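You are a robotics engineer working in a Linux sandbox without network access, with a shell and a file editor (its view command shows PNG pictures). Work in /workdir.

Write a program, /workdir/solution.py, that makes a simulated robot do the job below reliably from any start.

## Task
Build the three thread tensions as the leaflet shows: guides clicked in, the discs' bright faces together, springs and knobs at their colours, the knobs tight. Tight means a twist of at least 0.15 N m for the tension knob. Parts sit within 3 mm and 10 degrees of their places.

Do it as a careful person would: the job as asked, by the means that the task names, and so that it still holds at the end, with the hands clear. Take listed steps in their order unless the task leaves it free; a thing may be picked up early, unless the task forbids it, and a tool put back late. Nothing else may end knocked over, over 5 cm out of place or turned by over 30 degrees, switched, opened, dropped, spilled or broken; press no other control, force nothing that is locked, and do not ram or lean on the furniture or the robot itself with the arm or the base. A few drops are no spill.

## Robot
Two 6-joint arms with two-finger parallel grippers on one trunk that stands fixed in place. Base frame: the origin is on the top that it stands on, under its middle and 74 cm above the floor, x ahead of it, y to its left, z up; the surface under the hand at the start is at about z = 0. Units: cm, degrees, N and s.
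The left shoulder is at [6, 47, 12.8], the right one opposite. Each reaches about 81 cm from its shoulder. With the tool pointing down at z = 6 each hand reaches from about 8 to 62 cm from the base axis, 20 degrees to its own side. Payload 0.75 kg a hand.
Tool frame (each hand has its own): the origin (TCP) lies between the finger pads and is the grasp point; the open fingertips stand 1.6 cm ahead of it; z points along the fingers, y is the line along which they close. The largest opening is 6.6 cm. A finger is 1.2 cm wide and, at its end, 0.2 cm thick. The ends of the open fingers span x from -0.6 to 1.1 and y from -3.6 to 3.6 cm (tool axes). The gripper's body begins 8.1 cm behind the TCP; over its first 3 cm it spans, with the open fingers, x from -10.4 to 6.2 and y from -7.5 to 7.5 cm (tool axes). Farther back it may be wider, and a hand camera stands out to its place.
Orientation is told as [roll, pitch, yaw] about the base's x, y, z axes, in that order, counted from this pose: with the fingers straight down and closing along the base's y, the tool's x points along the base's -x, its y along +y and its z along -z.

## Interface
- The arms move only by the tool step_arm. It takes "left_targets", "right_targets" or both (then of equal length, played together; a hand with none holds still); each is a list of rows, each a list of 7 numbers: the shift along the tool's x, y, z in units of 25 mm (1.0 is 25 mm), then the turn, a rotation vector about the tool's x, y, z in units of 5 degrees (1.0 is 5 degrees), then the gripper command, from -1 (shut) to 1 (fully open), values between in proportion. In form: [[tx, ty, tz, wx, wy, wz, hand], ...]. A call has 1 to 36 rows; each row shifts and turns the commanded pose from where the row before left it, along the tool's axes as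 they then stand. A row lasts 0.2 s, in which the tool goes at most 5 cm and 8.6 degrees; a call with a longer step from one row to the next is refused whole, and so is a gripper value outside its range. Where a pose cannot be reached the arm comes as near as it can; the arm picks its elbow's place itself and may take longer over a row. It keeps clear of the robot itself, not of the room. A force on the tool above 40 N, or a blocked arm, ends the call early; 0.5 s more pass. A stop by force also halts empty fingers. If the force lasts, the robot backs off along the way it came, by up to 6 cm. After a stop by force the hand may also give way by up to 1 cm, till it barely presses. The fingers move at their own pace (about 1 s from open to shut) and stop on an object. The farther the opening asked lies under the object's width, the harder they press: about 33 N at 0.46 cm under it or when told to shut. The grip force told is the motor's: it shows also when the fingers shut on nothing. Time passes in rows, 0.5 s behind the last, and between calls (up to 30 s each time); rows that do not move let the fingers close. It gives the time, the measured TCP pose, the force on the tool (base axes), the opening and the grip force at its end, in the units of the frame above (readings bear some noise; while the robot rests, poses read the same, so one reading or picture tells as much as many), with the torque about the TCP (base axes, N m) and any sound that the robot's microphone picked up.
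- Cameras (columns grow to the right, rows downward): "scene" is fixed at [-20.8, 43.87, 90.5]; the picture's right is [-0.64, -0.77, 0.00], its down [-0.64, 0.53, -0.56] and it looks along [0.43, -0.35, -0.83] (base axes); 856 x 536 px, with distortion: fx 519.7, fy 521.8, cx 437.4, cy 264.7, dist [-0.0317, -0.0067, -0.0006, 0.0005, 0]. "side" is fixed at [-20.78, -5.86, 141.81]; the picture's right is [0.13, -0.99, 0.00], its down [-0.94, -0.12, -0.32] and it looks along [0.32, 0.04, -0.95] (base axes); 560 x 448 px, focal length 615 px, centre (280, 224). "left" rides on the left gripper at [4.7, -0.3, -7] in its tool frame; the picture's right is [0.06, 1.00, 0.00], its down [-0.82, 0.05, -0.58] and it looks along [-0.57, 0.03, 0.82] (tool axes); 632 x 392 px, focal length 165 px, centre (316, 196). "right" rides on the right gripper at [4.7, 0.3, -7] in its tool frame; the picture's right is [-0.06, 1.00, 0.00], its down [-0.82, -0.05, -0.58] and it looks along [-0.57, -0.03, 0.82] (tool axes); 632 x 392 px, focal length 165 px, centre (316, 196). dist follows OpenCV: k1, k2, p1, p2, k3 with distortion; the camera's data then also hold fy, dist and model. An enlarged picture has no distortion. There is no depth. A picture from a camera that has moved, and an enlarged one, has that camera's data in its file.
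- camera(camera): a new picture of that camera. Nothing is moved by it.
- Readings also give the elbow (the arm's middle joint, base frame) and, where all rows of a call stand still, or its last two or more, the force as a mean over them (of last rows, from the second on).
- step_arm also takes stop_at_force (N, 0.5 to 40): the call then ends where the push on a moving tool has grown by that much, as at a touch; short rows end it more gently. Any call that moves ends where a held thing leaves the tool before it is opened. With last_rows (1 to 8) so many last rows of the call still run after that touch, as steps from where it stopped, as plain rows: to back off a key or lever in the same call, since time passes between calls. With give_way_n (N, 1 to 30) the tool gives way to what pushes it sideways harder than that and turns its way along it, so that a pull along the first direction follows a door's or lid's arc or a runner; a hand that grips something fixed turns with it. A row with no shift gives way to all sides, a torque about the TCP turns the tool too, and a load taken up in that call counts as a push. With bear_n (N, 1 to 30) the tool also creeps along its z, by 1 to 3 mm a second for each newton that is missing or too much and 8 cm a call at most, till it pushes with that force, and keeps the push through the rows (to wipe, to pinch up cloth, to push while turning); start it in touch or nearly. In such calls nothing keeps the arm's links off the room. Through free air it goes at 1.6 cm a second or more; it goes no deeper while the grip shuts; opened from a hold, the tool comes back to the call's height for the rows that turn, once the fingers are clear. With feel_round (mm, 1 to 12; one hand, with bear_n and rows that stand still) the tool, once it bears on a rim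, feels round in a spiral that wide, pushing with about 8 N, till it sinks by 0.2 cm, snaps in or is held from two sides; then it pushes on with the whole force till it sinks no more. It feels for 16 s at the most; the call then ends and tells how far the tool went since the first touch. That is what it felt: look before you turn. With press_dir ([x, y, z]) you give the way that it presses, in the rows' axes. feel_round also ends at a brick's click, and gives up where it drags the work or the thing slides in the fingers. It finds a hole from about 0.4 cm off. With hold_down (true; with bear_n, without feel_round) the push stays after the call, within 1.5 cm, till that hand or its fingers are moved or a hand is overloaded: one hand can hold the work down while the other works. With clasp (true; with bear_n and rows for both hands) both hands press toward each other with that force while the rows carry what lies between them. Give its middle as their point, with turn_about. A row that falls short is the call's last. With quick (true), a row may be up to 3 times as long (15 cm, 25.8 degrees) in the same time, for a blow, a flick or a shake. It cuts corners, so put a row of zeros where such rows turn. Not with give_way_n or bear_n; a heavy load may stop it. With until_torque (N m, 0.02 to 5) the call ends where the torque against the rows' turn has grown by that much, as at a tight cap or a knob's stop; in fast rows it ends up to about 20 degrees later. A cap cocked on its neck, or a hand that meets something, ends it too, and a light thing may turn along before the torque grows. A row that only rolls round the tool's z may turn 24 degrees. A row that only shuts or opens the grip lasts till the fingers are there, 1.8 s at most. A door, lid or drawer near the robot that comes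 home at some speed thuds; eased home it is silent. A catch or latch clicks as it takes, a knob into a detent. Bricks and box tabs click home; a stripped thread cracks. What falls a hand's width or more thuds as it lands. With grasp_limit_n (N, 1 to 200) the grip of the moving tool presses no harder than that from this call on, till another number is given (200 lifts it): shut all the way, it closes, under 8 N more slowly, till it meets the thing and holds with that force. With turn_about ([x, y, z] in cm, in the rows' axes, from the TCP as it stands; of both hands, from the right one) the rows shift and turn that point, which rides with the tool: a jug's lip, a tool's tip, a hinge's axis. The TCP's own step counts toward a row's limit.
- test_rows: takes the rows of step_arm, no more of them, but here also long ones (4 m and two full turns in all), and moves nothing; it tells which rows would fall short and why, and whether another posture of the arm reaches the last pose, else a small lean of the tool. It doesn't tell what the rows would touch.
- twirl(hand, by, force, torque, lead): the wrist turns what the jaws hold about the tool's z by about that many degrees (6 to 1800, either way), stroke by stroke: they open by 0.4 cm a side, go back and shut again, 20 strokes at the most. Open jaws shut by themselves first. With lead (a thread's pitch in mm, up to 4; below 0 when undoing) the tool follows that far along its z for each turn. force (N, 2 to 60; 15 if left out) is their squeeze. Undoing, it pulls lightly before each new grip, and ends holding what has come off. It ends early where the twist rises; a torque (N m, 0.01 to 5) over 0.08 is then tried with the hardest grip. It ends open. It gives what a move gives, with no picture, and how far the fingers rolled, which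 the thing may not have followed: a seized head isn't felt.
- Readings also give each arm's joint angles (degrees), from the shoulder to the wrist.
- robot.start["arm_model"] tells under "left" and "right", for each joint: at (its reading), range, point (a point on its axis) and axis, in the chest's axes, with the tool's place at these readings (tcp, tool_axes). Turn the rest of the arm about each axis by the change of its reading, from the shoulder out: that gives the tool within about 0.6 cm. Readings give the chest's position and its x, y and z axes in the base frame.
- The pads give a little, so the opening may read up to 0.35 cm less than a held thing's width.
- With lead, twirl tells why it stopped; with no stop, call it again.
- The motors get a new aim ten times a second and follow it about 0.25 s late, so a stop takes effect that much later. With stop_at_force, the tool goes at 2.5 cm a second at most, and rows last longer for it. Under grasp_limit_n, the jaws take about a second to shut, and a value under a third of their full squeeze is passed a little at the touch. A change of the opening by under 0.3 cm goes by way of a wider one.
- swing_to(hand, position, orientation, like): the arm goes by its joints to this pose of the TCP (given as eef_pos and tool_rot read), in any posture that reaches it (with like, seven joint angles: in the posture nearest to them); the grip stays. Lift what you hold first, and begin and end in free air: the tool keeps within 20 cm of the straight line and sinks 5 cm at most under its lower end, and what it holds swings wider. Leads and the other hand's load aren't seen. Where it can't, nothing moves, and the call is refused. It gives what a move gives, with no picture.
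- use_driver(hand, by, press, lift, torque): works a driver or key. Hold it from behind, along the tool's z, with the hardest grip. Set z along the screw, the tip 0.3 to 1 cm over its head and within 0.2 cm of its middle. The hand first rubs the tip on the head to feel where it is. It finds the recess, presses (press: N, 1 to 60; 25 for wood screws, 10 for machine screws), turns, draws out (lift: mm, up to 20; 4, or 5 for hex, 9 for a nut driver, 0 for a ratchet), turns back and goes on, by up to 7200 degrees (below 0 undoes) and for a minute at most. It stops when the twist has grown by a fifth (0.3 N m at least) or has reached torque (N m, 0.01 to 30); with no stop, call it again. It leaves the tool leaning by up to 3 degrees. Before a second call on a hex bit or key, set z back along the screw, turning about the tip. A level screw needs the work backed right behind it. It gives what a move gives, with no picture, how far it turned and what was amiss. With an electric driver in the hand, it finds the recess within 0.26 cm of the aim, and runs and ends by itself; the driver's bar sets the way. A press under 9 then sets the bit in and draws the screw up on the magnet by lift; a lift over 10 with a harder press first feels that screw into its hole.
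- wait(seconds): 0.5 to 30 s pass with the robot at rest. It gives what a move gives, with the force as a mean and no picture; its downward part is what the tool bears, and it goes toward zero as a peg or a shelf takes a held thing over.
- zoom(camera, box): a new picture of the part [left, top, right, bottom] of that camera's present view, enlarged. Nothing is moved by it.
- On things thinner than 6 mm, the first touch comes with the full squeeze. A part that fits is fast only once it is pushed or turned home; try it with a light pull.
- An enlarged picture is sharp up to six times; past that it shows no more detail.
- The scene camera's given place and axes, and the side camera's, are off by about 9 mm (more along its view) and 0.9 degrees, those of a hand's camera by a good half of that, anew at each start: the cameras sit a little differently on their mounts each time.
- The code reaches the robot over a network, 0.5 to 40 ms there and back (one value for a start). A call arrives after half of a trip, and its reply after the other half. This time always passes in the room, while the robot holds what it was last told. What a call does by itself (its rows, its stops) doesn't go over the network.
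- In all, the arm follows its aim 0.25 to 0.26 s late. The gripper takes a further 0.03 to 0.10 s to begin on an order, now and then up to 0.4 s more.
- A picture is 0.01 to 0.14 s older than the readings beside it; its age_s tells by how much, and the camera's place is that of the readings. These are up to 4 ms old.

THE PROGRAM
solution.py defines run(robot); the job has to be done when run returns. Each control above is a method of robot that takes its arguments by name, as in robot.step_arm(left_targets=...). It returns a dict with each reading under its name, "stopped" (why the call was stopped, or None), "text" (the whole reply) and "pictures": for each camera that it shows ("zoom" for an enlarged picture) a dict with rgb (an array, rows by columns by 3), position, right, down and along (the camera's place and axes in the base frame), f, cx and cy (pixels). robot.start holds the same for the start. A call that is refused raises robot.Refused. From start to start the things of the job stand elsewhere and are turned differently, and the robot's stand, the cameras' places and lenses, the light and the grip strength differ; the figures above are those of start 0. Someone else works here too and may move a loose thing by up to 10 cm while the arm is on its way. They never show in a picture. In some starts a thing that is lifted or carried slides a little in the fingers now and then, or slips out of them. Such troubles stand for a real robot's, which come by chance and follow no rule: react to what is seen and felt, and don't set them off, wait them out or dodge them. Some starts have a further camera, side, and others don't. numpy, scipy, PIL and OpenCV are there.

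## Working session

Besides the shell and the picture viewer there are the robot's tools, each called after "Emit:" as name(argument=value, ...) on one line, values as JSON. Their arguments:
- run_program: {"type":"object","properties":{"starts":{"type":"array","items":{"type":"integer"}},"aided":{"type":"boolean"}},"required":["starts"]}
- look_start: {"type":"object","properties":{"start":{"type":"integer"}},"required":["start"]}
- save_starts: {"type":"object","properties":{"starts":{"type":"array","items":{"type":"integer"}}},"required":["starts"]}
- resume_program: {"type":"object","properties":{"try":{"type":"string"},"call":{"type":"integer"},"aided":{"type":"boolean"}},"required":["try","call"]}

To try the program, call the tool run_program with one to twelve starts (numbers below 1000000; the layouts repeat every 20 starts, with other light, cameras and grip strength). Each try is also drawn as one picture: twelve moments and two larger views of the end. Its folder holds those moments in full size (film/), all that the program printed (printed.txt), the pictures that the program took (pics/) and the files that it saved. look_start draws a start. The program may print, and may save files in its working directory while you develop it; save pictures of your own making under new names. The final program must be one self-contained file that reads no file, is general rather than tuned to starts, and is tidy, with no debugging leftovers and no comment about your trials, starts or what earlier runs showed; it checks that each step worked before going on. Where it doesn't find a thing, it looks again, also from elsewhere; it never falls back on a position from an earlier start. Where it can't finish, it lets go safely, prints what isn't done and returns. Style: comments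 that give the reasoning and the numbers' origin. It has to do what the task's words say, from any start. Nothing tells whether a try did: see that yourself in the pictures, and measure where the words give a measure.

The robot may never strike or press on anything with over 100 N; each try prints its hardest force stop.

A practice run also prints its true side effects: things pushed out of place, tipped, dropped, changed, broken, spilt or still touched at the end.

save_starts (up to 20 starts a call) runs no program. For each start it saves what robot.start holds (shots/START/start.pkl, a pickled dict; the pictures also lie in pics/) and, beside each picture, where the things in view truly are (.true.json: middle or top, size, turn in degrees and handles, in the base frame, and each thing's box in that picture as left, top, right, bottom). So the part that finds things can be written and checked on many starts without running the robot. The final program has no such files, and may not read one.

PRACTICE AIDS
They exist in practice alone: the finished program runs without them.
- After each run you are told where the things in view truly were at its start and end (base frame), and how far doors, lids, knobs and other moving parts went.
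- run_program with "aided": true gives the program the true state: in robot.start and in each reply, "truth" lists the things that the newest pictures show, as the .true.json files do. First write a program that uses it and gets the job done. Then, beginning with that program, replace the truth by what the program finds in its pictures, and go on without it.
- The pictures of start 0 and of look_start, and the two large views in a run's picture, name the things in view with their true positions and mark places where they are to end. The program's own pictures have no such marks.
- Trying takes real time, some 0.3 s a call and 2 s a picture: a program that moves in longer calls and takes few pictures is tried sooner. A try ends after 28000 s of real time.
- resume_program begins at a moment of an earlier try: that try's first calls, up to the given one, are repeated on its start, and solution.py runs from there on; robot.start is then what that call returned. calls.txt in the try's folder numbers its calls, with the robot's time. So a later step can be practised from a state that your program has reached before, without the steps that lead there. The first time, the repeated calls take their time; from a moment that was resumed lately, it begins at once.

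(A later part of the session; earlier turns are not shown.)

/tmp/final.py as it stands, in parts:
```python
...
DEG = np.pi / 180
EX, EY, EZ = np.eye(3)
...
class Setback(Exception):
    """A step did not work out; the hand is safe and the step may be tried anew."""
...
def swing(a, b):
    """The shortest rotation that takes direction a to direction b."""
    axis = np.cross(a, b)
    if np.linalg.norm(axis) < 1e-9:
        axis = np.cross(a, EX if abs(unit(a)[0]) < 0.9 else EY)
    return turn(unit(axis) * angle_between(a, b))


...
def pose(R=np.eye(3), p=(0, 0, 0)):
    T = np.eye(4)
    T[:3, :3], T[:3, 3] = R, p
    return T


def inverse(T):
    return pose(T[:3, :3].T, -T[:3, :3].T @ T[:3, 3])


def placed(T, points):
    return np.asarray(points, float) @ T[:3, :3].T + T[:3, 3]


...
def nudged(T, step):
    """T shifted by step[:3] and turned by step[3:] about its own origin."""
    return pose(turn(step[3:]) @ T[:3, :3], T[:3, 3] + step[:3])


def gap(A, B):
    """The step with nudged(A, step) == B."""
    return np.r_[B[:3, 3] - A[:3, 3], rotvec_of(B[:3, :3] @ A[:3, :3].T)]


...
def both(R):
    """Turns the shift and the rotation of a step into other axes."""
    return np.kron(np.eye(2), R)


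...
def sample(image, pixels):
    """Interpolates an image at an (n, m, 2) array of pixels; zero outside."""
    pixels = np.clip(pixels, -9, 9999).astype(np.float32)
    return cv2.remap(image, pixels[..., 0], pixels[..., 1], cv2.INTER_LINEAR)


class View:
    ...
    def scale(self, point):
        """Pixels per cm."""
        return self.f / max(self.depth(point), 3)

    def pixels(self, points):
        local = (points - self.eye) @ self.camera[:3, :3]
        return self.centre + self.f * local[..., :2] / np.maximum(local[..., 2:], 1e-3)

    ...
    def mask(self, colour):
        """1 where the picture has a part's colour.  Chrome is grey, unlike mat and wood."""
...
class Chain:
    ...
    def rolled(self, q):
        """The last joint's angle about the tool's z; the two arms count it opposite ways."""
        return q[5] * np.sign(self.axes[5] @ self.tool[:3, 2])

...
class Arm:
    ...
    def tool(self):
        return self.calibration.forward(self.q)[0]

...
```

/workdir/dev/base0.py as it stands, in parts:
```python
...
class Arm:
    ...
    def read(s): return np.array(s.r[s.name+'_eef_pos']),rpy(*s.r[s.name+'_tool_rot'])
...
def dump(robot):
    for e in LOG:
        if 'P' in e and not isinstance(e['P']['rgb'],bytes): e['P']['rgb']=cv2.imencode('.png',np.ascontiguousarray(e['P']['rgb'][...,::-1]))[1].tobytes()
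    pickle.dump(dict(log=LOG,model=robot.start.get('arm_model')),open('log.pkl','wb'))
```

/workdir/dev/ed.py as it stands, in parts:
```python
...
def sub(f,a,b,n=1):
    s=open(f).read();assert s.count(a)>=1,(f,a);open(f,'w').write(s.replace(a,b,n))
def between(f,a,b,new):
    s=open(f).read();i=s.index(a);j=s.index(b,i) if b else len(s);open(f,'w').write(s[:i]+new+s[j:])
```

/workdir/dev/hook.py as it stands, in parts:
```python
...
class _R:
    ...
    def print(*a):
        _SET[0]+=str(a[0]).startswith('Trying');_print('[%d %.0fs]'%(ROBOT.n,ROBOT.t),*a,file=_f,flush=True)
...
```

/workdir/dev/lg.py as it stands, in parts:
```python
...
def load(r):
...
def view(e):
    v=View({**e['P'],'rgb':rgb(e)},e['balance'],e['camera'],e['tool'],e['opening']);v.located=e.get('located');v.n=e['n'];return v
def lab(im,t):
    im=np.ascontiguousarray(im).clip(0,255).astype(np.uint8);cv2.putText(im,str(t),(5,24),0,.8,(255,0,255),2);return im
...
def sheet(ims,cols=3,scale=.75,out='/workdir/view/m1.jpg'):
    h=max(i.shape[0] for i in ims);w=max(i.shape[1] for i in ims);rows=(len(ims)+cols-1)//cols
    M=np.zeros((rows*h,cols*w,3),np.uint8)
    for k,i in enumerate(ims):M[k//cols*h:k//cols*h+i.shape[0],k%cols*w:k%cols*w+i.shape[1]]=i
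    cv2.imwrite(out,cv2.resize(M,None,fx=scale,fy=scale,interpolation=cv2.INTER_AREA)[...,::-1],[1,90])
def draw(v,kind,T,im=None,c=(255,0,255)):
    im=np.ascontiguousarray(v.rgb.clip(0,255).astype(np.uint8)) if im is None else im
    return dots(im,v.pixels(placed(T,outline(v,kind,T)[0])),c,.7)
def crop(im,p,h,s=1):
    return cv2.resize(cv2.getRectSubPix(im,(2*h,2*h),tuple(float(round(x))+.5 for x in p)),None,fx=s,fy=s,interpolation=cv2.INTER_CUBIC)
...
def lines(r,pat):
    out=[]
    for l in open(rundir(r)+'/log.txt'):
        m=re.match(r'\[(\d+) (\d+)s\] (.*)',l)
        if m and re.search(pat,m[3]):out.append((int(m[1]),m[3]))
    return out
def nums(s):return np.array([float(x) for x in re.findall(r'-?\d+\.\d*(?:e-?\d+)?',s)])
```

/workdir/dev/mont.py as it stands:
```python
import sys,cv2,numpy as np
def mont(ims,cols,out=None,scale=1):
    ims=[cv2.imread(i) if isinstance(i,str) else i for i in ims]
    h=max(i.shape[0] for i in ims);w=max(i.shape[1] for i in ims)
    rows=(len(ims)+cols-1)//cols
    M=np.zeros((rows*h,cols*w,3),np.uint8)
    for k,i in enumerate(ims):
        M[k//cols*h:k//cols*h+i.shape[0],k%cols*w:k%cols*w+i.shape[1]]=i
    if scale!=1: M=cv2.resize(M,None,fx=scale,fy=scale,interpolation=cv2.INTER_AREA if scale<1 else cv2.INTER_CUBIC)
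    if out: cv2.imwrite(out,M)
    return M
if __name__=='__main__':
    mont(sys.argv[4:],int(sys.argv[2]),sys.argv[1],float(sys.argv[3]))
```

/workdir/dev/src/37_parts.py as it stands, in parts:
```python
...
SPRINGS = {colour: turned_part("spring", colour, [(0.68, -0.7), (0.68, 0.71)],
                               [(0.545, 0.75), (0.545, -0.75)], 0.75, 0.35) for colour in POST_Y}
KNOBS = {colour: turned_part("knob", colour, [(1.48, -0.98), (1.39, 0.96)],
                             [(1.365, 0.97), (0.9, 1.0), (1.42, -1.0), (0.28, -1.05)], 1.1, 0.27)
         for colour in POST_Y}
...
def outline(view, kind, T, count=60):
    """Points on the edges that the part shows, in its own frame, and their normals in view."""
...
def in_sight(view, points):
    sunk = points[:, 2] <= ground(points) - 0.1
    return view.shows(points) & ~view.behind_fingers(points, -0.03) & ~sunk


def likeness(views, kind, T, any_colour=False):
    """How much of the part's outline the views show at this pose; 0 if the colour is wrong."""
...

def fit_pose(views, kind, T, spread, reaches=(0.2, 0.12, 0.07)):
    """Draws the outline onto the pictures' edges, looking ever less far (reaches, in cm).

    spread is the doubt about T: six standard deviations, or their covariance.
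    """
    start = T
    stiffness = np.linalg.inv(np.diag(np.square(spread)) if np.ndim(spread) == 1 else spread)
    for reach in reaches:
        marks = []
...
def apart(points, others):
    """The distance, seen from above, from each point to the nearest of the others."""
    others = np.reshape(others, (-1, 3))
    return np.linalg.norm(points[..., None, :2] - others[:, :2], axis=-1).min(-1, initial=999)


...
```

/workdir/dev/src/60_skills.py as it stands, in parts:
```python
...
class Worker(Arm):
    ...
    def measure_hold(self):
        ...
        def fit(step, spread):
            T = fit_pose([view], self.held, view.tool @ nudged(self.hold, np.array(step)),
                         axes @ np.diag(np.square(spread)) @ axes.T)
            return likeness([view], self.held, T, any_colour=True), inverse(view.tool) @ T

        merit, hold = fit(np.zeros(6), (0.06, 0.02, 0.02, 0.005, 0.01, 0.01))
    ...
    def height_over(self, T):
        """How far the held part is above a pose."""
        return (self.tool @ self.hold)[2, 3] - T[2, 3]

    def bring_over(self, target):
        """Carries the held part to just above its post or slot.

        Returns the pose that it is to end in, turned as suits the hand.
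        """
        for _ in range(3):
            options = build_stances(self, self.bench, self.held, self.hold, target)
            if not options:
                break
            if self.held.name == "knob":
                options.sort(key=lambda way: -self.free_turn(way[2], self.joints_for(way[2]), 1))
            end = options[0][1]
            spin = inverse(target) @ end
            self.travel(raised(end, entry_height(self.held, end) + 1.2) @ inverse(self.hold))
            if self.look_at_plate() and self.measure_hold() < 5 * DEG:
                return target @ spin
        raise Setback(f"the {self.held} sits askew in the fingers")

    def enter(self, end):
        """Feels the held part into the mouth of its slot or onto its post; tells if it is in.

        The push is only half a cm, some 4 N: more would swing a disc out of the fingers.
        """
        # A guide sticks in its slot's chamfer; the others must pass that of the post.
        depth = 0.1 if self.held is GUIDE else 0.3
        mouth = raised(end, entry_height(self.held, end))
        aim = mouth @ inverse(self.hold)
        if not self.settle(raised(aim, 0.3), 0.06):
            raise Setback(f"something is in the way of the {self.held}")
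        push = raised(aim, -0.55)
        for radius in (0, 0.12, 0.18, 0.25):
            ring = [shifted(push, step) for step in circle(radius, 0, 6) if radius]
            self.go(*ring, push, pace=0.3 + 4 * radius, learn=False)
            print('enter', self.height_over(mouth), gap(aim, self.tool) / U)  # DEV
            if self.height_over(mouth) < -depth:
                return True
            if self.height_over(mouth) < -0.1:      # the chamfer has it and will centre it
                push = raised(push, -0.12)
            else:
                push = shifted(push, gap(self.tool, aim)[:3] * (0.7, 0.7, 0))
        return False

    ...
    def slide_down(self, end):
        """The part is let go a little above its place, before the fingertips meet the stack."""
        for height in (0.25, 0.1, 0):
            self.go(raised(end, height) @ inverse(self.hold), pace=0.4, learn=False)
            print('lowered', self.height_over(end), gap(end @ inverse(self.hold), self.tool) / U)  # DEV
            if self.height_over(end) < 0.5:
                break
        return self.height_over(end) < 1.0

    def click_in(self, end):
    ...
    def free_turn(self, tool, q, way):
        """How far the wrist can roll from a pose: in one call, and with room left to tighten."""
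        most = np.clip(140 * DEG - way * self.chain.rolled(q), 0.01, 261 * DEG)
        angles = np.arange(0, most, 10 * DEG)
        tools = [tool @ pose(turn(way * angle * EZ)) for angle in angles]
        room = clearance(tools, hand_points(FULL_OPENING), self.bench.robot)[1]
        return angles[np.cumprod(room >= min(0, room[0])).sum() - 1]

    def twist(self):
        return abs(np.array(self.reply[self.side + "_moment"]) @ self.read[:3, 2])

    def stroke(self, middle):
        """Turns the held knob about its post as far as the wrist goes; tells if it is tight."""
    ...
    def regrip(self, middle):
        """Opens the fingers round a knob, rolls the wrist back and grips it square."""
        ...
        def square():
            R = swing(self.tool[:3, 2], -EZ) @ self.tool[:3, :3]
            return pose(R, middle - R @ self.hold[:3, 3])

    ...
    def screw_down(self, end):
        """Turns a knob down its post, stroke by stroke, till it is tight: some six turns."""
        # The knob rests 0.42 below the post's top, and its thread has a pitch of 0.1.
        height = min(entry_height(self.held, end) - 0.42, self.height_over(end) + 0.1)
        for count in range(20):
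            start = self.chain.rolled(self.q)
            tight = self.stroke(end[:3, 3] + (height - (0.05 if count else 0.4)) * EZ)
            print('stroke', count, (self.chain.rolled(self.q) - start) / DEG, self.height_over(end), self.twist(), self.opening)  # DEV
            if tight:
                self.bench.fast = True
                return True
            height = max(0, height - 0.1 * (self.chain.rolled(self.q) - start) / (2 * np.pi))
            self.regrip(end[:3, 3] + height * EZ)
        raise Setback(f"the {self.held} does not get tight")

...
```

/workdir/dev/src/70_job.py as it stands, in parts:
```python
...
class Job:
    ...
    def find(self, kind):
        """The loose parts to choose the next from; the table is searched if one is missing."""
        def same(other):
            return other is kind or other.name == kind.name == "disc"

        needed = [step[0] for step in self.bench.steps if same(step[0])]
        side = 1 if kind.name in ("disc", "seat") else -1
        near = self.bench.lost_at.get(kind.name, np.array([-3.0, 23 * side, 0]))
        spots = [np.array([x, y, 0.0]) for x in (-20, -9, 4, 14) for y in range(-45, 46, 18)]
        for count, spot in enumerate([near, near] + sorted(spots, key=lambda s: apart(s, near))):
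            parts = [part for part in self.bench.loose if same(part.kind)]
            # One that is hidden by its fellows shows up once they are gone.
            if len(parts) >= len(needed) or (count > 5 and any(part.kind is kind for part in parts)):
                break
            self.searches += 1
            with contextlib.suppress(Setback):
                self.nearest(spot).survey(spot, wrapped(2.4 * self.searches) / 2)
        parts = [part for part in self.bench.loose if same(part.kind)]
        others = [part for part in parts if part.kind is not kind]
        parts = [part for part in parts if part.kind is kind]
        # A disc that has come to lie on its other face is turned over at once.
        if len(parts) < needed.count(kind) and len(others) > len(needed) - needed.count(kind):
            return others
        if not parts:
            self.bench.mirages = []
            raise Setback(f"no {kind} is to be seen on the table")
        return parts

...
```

```bash
cd /workdir; cat > dev/t_hs.py <<'E'
# collects in-hand views
from lg import *
out=[]
for d in [d for a in sys.argv[1:] for d in sorted(glob.glob('/workdir/runs/%s_*'%a))]:
    r=d[14:];L=None;first=False
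    for n,s in lines(r,'.'):
        if s.startswith('plan'):kind=s.split()[1:3]
        if s.startswith('gripped'):first=True
        if s.startswith('hover'):hn=n
        if s.startswith('gripped'):gn=n
        if s.startswith('hold') and first and kind[1] in('spring','knob'):
            first=False;L=L or load(r);e=L[n]
            g=[L[k] for k in range(hn,gn) if 'tool' in L[k]][-1]
            H=pose(g['tool'][:3,:3].T,nums(s)[:3]);a=EY-H[1,2]*H[:3,2];H[:3,:3]=swing(a,EY)@H[:3,:3]
            out.append(dict(run=r,n=n,kind=kind,hold=H,e={k:v for k,v in e.items() if k!='r'},truth=e['r'].get('truth')))
pickle.dump(out,open('/workdir/dev/hs.pkl','wb'));print(len(out))
E
cd dev; python3 t_hs.py 013 021 023; cat > /tmp/a.py <<'E'
import sys;sys.path.insert(0,'/workdir/dev')
from lg import *
D=pickle.load(open('/workdir/dev/hs.pkl','rb'))
want=[('021_start109',416),('023_start121',415),('021_start111',373),('021_start109',383),('023_start119',384),('021_start103',365),('021_start100',384),('021_start103',397),('013_start58',429),('021_start101',424),('023_start112',424),('013_start49',436)]
ims=[]
for r,n in want:
    for d in D:
        if d['run']==r and d['n']==n:
            v=view(d['e']);k=(SPRINGS if d['kind'][1]=='spring' else KNOBS)[d['kind'][0]];T=v.tool@d['hold']
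            h=90 if k.name=='spring' else 180
            ims.append(lab(crop(draw(v,k,T),v.pixels(T[:3,3]),h,180/h),r[-6:]+'@%d'%n))
sheet(ims,4,1)
E
python3 /tmp/a.py
```

```text
218
```

View /workdir/view/m1.jpg

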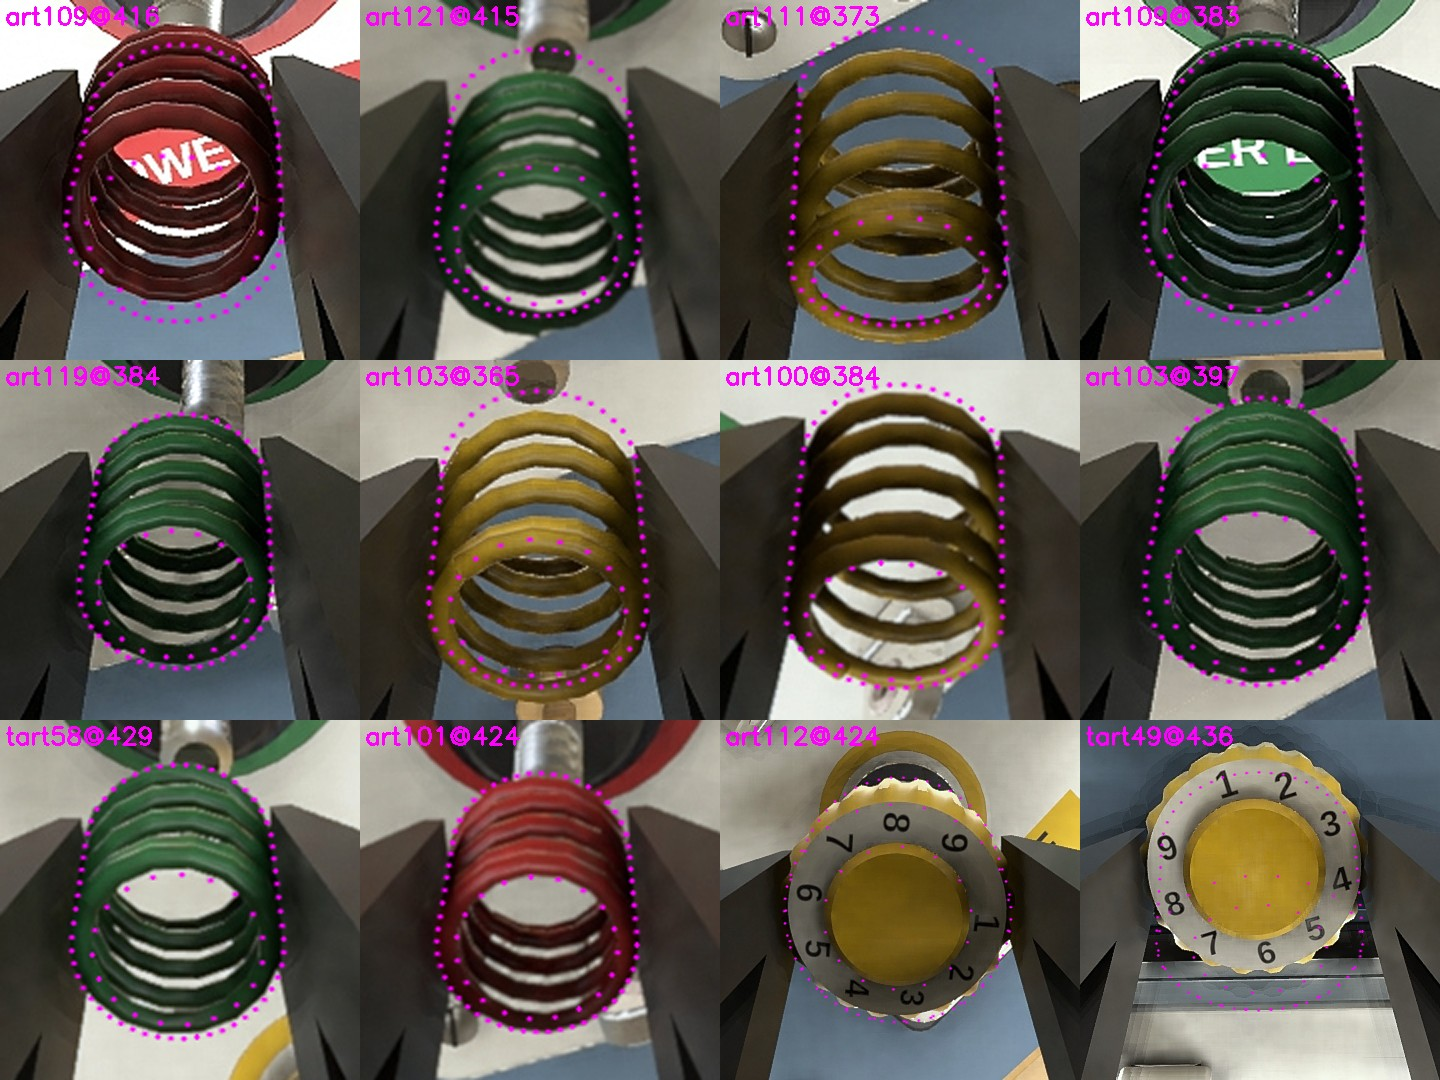

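```bash
cd /workdir; cat > dev/t_hs2.py <<'E'
from lg import *
from multiprocessing import Pool
D=pickle.load(open('/workdir/dev/hs.pkl','rb'))
def kindof(d):return (SPRINGS if d['kind'][1]=='spring' else KNOBS)[d['kind'][0]]
def spill(v,k,T):
    k2=copy.copy(k);k2.rings=[];p,n=outline(v,k2,T);p=placed(T,p);s=in_sight(v,p)
    px=v.pixels(p)[:,None]+n[:,None]*np.array([.06,.12,.18])[:,None]*v.scale(T[:3,3])
    return sample(v.mask(k.colour),px).mean()
def one(d):
    v=view(d['e']);k=kindof(d);axes=both(v.tool[:3,:3]);H=d['hold']
    def fit(step,spread):
        T=fit_pose([v],k,v.tool@nudged(H,np.array(step)),axes@np.diag(np.square(spread))@axes.T)
        return likeness([v],k,T,True),spill(v,k,T),gap(H,inverse(v.tool)@T)/U,T
    return [fit(np.zeros(6),(0.06,0.02,0.02,0.005,0.01,0.01))]+[fit((x,0,z,0,s*DEG,0),(0.2,0.02,0.2,0.01,0.15,0.01)) for x in(-.3,0,.3) for z in(0,.3) for s in(-25,0,25)]
if __name__=='__main__':
    with Pool(2) as p:R=p.map(one,D)
    pickle.dump(R,open('/workdir/dev/hs2.pkl','wb'))
E
cd dev; time python3 t_hs2.py; cat > /tmp/a.py <<'E'
import sys;sys.path.insert(0,'/workdir/dev')
from t_hs2 import *
R=pickle.load(open('/workdir/dev/hs2.pkl','rb'));ims=[]
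for d,F in zip(D,R):
    b=max(F[1:],key=lambda f:f[0]);c=max(F[1:],key=lambda f:f[0]-f[1]);a=F[0]
    if (b[0]>a[0]+.05 and abs(b[2][4])>9) or (c[0]-c[1]>a[0]-a[1]+.05 and abs(c[2][4])>9):
        f=lambda f:'%.2f-%.2f x%+.2f z%+.2f %+3.0f'%(f[0],f[1],*f[2][[0,2,4]])
        print(d['run'][-6:],d['n'],d['kind'][1],'|',f(a),'|',f(b),'|',f(c))
        v=view(d['e']);k=kindof(d);h=90 if k.name=='spring' else 180
        ims.append(lab(crop(draw(v,k,c[3],draw(v,k,b[3]),(0,255,255)),v.pixels(a[3][:3,3]),h,170/h),d['run'][-3:]+'@%d'%d['n']))
sheet(ims,4,1)
E
python3 /tmp/a.py
```

```text
tart11 366 spring | 0.77-0.08 x-0.02 z+0.00  -1 | 0.85-0.33 x-0.37 z+0.17 -26 | 0.80-0.07 x-0.03 z+0.01  -2
tart33 360 spring | 0.75-0.03 x-0.08 z+0.01  -1 | 0.82-0.26 x-0.22 z+0.01 -17 | 0.79-0.02 x-0.11 z+0.05  -2
tart49 436 knob | 0.24-0.21 x+0.16 z-0.01  +1 | 0.55-0.10 x+0.41 z-0.14 +28 | 0.55-0.10 x+0.41 z-0.14 +28
tart56 359 spring | 0.71-0.02 x-0.03 z+0.02  -0 | 0.80-0.15 x-0.11 z+0.33 -12 | 0.73-0.03 x-0.09 z+0.12  -0
tart58 429 spring | 0.73-0.05 x+0.02 z+0.02  -1 | 0.85-0.27 x-0.40 z+0.18 -33 | 0.76-0.04 x-0.02 z+0.09  -1
tart58 452 spring | 0.75-0.05 x+0.03 z+0.02  -1 | 0.80-0.27 x-0.29 z-0.02 -33 | 0.79-0.05 x+0.01 z+0.05  -1
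tart59 354 spring | 0.72-0.00 x-0.01 z+0.01  -0 | 0.77-0.16 x-0.23 z+0.25 -22 | 0.77-0.00 x-0.07 z+0.10  -3
art101 377 spring | 0.72-0.04 x-0.03 z+0.00  -1 | 0.78-0.33 x-0.43 z+0.24 -25 | 0.73-0.05 x-0.03 z+0.01  -1
art101 454 knob | 0.18-0.17 x+0.07 z+0.03  -0 | 0.75-0.22 x-0.09 z+0.04 +34 | 0.75-0.22 x-0.09 z+0.04 +34
art103 365 spring | 0.74-0.01 x-0.12 z-0.00  -1 | 0.81-0.23 x-0.28 z-0.03 -28 | 0.71-0.02 x-0.16 z+0.06  -0
art103 447 spring | 0.75-0.08 x+0.04 z+0.04  -1 | 0.85-0.30 x-0.23 z+0.15 -24 | 0.83-0.09 x-0.03 z+0.23  -3
art103 475 knob | 0.26-0.14 x+0.01 z-0.00  -1 | 0.42-0.18 x-0.15 z-0.32  +1 | 0.40-0.08 x-0.31 z+0.50 -32
art107 398 spring | 0.78-0.01 x-0.00 z+0.02  -1 | 0.85-0.29 x-0.37 z+0.19 -29 | 0.82-0.01 x-0.05 z+0.10  -2
art107 420 spring | 0.78-0.03 x+0.02 z+0.03  -1 | 0.84-0.28 x-0.35 z+0.20 -28 | 0.82-0.03 x-0.02 z+0.10  -2
art109 383 spring | 0.78-0.04 x+0.04 z+0.01  -1 | 0.84-0.22 x-0.06 z-0.11 -24 | 0.78-0.08 x-0.03 z+0.27  -0
art109 416 spring | 0.53-0.09 x+0.02 z+0.01  -1 | 0.85-0.24 x+0.03 z-0.11 -23 | 0.85-0.06 x+0.05 z+0.15  -3
art109 445 knob | 0.30-0.07 x+0.13 z+0.03  +1 | 0.92-0.18 x+0.02 z+0.13 -30 | 0.91-0.14 x+0.06 z+0.16 -28
art110 348 spring | 0.67-0.00 x+0.07 z+0.03  -0 | 0.73-0.03 x-0.04 z+0.40  -9 | 0.73-0.00 x-0.07 z+0.37  -1
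art112 354 spring | 0.74-0.05 x-0.06 z+0.01  -1 | 0.79-0.25 x-0.39 z+0.03 -30 | 0.77-0.05 x-0.06 z+0.01  -1
art113 398 spring | 0.74-0.06 x-0.01 z+0.01  -1 | 0.84-0.28 x-0.22 z+0.05 -21 | 0.78-0.06 x-0.01 z+0.02  -1
art115 380 spring | 0.74-0.00 x-0.04 z+0.01  -0 | 0.81-0.18 x-0.15 z+0.44 -10 | 0.77-0.00 x-0.08 z+0.09  -1
art115 463 knob | 0.29-0.17 x+0.02 z+0.01  -0 | 0.75-0.14 x+0.00 z+0.06 -32 | 0.75-0.14 x+0.00 z+0.06 -32
art119 384 spring | 0.73-0.00 x-0.00 z+0.02  -1 | 0.80-0.24 x-0.38 z+0.15 -30 | 0.79-0.01 x-0.05 z+0.10  -1
art121 469 knob | 0.25-0.14 x+0.01 z-0.00  +0 | 0.77-0.20 x-0.06 z+0.11 +35 | 0.77-0.20 x-0.06 z+0.11 +35
art124 461 spring | 0.77-0.05 x+0.01 z+0.00  -1 | 0.86-0.16 x-0.07 z+0.03  -9 | 0.79-0.05 x+0.02 z-0.00  -1
art129 372 spring | 0.70-0.00 x+0.03 z+0.02  -0 | 0.77-0.25 x-0.15 z+0.03 -29 | 0.72-0.00 x+0.00 z+0.07  -1
art129 458 knob | 0.31-0.03 x+0.04 z+0.01  +0 | 0.76-0.04 x+0.08 z+0.05 -29 | 0.76-0.04 x+0.08 z+0.05 -29
art131 477 spring | 0.72-0.06 x-0.03 z-0.00  -0 | 0.77-0.22 x-0.08 z-0.11 -16 | 0.76-0.05 x-0.04 z-0.00  -1
art131 504 spring | 0.81-0.06 x-0.01 z+0.00  -1 | 0.86-0.12 x-0.04 z-0.05  -9 | 0.83-0.05 x-0.01 z-0.00  -1
real	0m24.138s
user	0m36.249s
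sys	0m0.265s
```

View /workdir/view/m1.jpg

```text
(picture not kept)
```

```bash
cd /workdir; cat > /tmp/e.py <<'E'
import sys;sys.path.insert(0,'/workdir/dev')
from ed import *
f='37_parts.py'
sub(f,'''def fit_pose(''','''def spill(view, kind, T):
    """How much of a band round the part's silhouette has the part's colour."""
    hull = cv2.convexHull(view.pixels(placed(T, kind.pieces[0])).round().astype(np.int32))
    outside = cv2.fillConvexPoly(np.ones(view.size[::-1], np.uint8), hull, 0)
    distance = cv2.distanceTransform(outside, cv2.DIST_L2, 3) / view.scale(T[:3, 3])
    band = abs(distance - 0.12) < 0.07
    return view.mask(kind.colour)[band].sum() / max(band.sum(), 1)


def fit_pose(''')
f='60_skills.py'
sub(f,'''            return likeness([view], self.held, T, any_colour=True), inverse(view.tool) @ T
''','''            merit = likeness([view], self.held, T, any_colour=True)
            if self.held.name == "spring":      # any coil could pass for its end
                merit -= spill(view, self.held, T)
            return merit, inverse(view.tool) @ T
''')
sub(f,'''    def bring_over(self, target):
''','''    def astray(self, T):
        """Whether the held part is further beside a pose than its post would let it be."""
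        return apart((self.tool @ self.hold)[:3, 3], T[:3, 3]) > 0.42

    def bring_over(self, target):
''')
sub(f,'''            if self.height_over(mouth) < -depth:
                return True
''','''            if self.height_over(mouth) < -depth:
                return not self.astray(mouth)
''')
sub(f,'''            if self.height_over(end) < 0.5:
                break
        return self.height_over(end) < 1.0
''','''            if self.height_over(end) < 0.5 or self.astray(end):
                break
        return self.height_over(end) < 1.0 and not self.astray(end)
''')
sub(f,'angles = np.arange(0, most, 10 * DEG)','angles = np.arange(0, most, 4 * DEG)')
between(f,'''        for count in range(20):
            start = self.chain.rolled''','''        raise Setback(f"the {self.held} does not get tight")''','''        turns = 0
        for count in range(50):
            start = self.chain.rolled(self.q)
            tight = self.stroke(end[:3, 3] + (height - (0.05 if count else 0.4)) * EZ)
            print('stroke', count, (self.chain.rolled(self.q) - start) / DEG, self.height_over(end), self.twist(), self.opening)  # DEV
            if tight:
                self.bench.fast = True
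                return True
            turned = (self.chain.rolled(self.q) - start) / (2 * np.pi)
            turns, height = turns + turned, max(0, height - 0.1 * turned)
            if turns > 12:
                break
            self.regrip(end[:3, 3] + height * EZ)
''')
f='70_job.py'
sub(f,'''            if len(parts) >= len(needed) or (count > 5 and any(part.kind is kind for part in parts)):
''','''            if len(parts) >= len(needed) or (count > 5 and kind in [part.kind for part in parts]):
''')
E
python3 /tmp/e.py; cd dev; python3 - <<'E'
s=open('t_hs2.py').read();i=s.index('def spill');j=s.index('def one');open('t_hs2.py','w').write(s[:i]+s[j:])
E
python3 t_hs2.py; cat > /tmp/a.py <<'E'
import sys;sys.path.insert(0,'/workdir/dev')
from t_hs2 import *
R=pickle.load(open('/workdir/dev/hs2.pkl','rb'));ims=[]
for d,F in zip(D,R):
    if d['kind'][1]!='spring':continue
    c=max(F[1:],key=lambda f:f[0]-f[1]);a=F[0]
    if c[0]-c[1]>a[0]-a[1]+.07:
        f=lambda f:'%.2f-%.2f x%+.2f z%+.2f %+3.0f'%(f[0],f[1],*f[2][[0,2,4]])
        print(d['run'][-6:],d['n'],d['kind'][1],'|',f(a),'|',f(c))
E
python3 /tmp/a.py
```

```text
tart11 348 spring | 0.74-0.00 x-0.03 z+0.02  -0 | 0.82-0.00 x-0.08 z+0.10  -2
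tart63 347 spring | 0.73-0.00 x-0.11 z+0.01  -1 | 0.82-0.00 x-0.13 z+0.03  -3
art102 387 spring | 0.73-0.00 x-0.06 z+0.01  -0 | 0.82-0.00 x-0.06 z+0.00  -3
art106 404 spring | 0.74-0.00 x-0.11 z+0.01  -1 | 0.81-0.00 x-0.13 z+0.03  -4
art109 416 spring | 0.53-0.10 x+0.02 z+0.01  -1 | 0.85-0.05 x+0.05 z+0.15  -3
art111 373 spring | 0.60-0.04 x-0.02 z+0.01  +0 | 0.80-0.01 x-0.21 z+0.10  -2
art121 415 spring | 0.62-0.15 x+0.05 z+0.01  +0 | 0.82-0.00 x-0.21 z+0.08  -1
```

```bash
cd /workdir && ls dev dev/src && wc -l dev/src/*.py && cat dev/final.sh && ls runs | tail -30
```

```text
dev:
_p.py
ba.pkl
ba.py
base0.py
build.sh
cal0.py
ed.py
final.sh
fing.py
hook.py
hs.pkl
hs2.pkl
kin.py
lg.py
meas0.py
mont.py
p1.py
p2.py
p3.py
p4.py
p5.py
p6.py
pc.py
pf.py
pg.py
pk.py
plot.py
ps.py
pself.py
rect.py
src
src_013
src_018
src_020
src_021
st.py
t_boss.py
t_built.py
t_close.py
t_col.py
t_flip.py
t_gaze.py
t_hand.py
t_hs.py
t_hs2.py
t_lie.py
t_m.py
t_plan.py
t_plate.py
t_press.py
t_self.py
t_self2.py
t_self3.py
t_shape.py
t_shape2.py
t_slid.py
t_spot.py
t_surv.py
tr.py
v.sh
vis0.py
w.sh

dev/src:
00_head.py
10_geom.py
20_view.py
35_room.py
37_parts.py
40_arm.py
50_plan.py
60_skills.py
70_job.py
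   54 dev/src/00_head.py
   86 dev/src/10_geom.py
  312 dev/src/20_view.py
   79 dev/src/35_room.py
  315 dev/src/37_parts.py
  347 dev/src/40_arm.py
  211 dev/src/50_plan.py
  471 dev/src/60_skills.py
  151 dev/src/70_job.py
 2026 total
#!/bin/bash
cd /workdir; out=${1:-solution.py}
cat dev/src/*.py | grep -v '# DEV$' | python3 -c "import sys;print(sys.stdin.read().rstrip())" > $out
python3 -m py_compile $out; wc -l $out; md5sum $out
020_start7
020_start8
021_start100
021_start101
021_start102
021_start103
021_start104
021_start105
021_start106
021_start107
021_start108
021_start109
021_start110
021_start111
022_start101
022_start104
022_start105
022_start111
023_start112
023_start113
023_start114
023_start115
023_start116
023_start117
023_start118
023_start119
023_start121
023_start124
023_start129
023_start131
```

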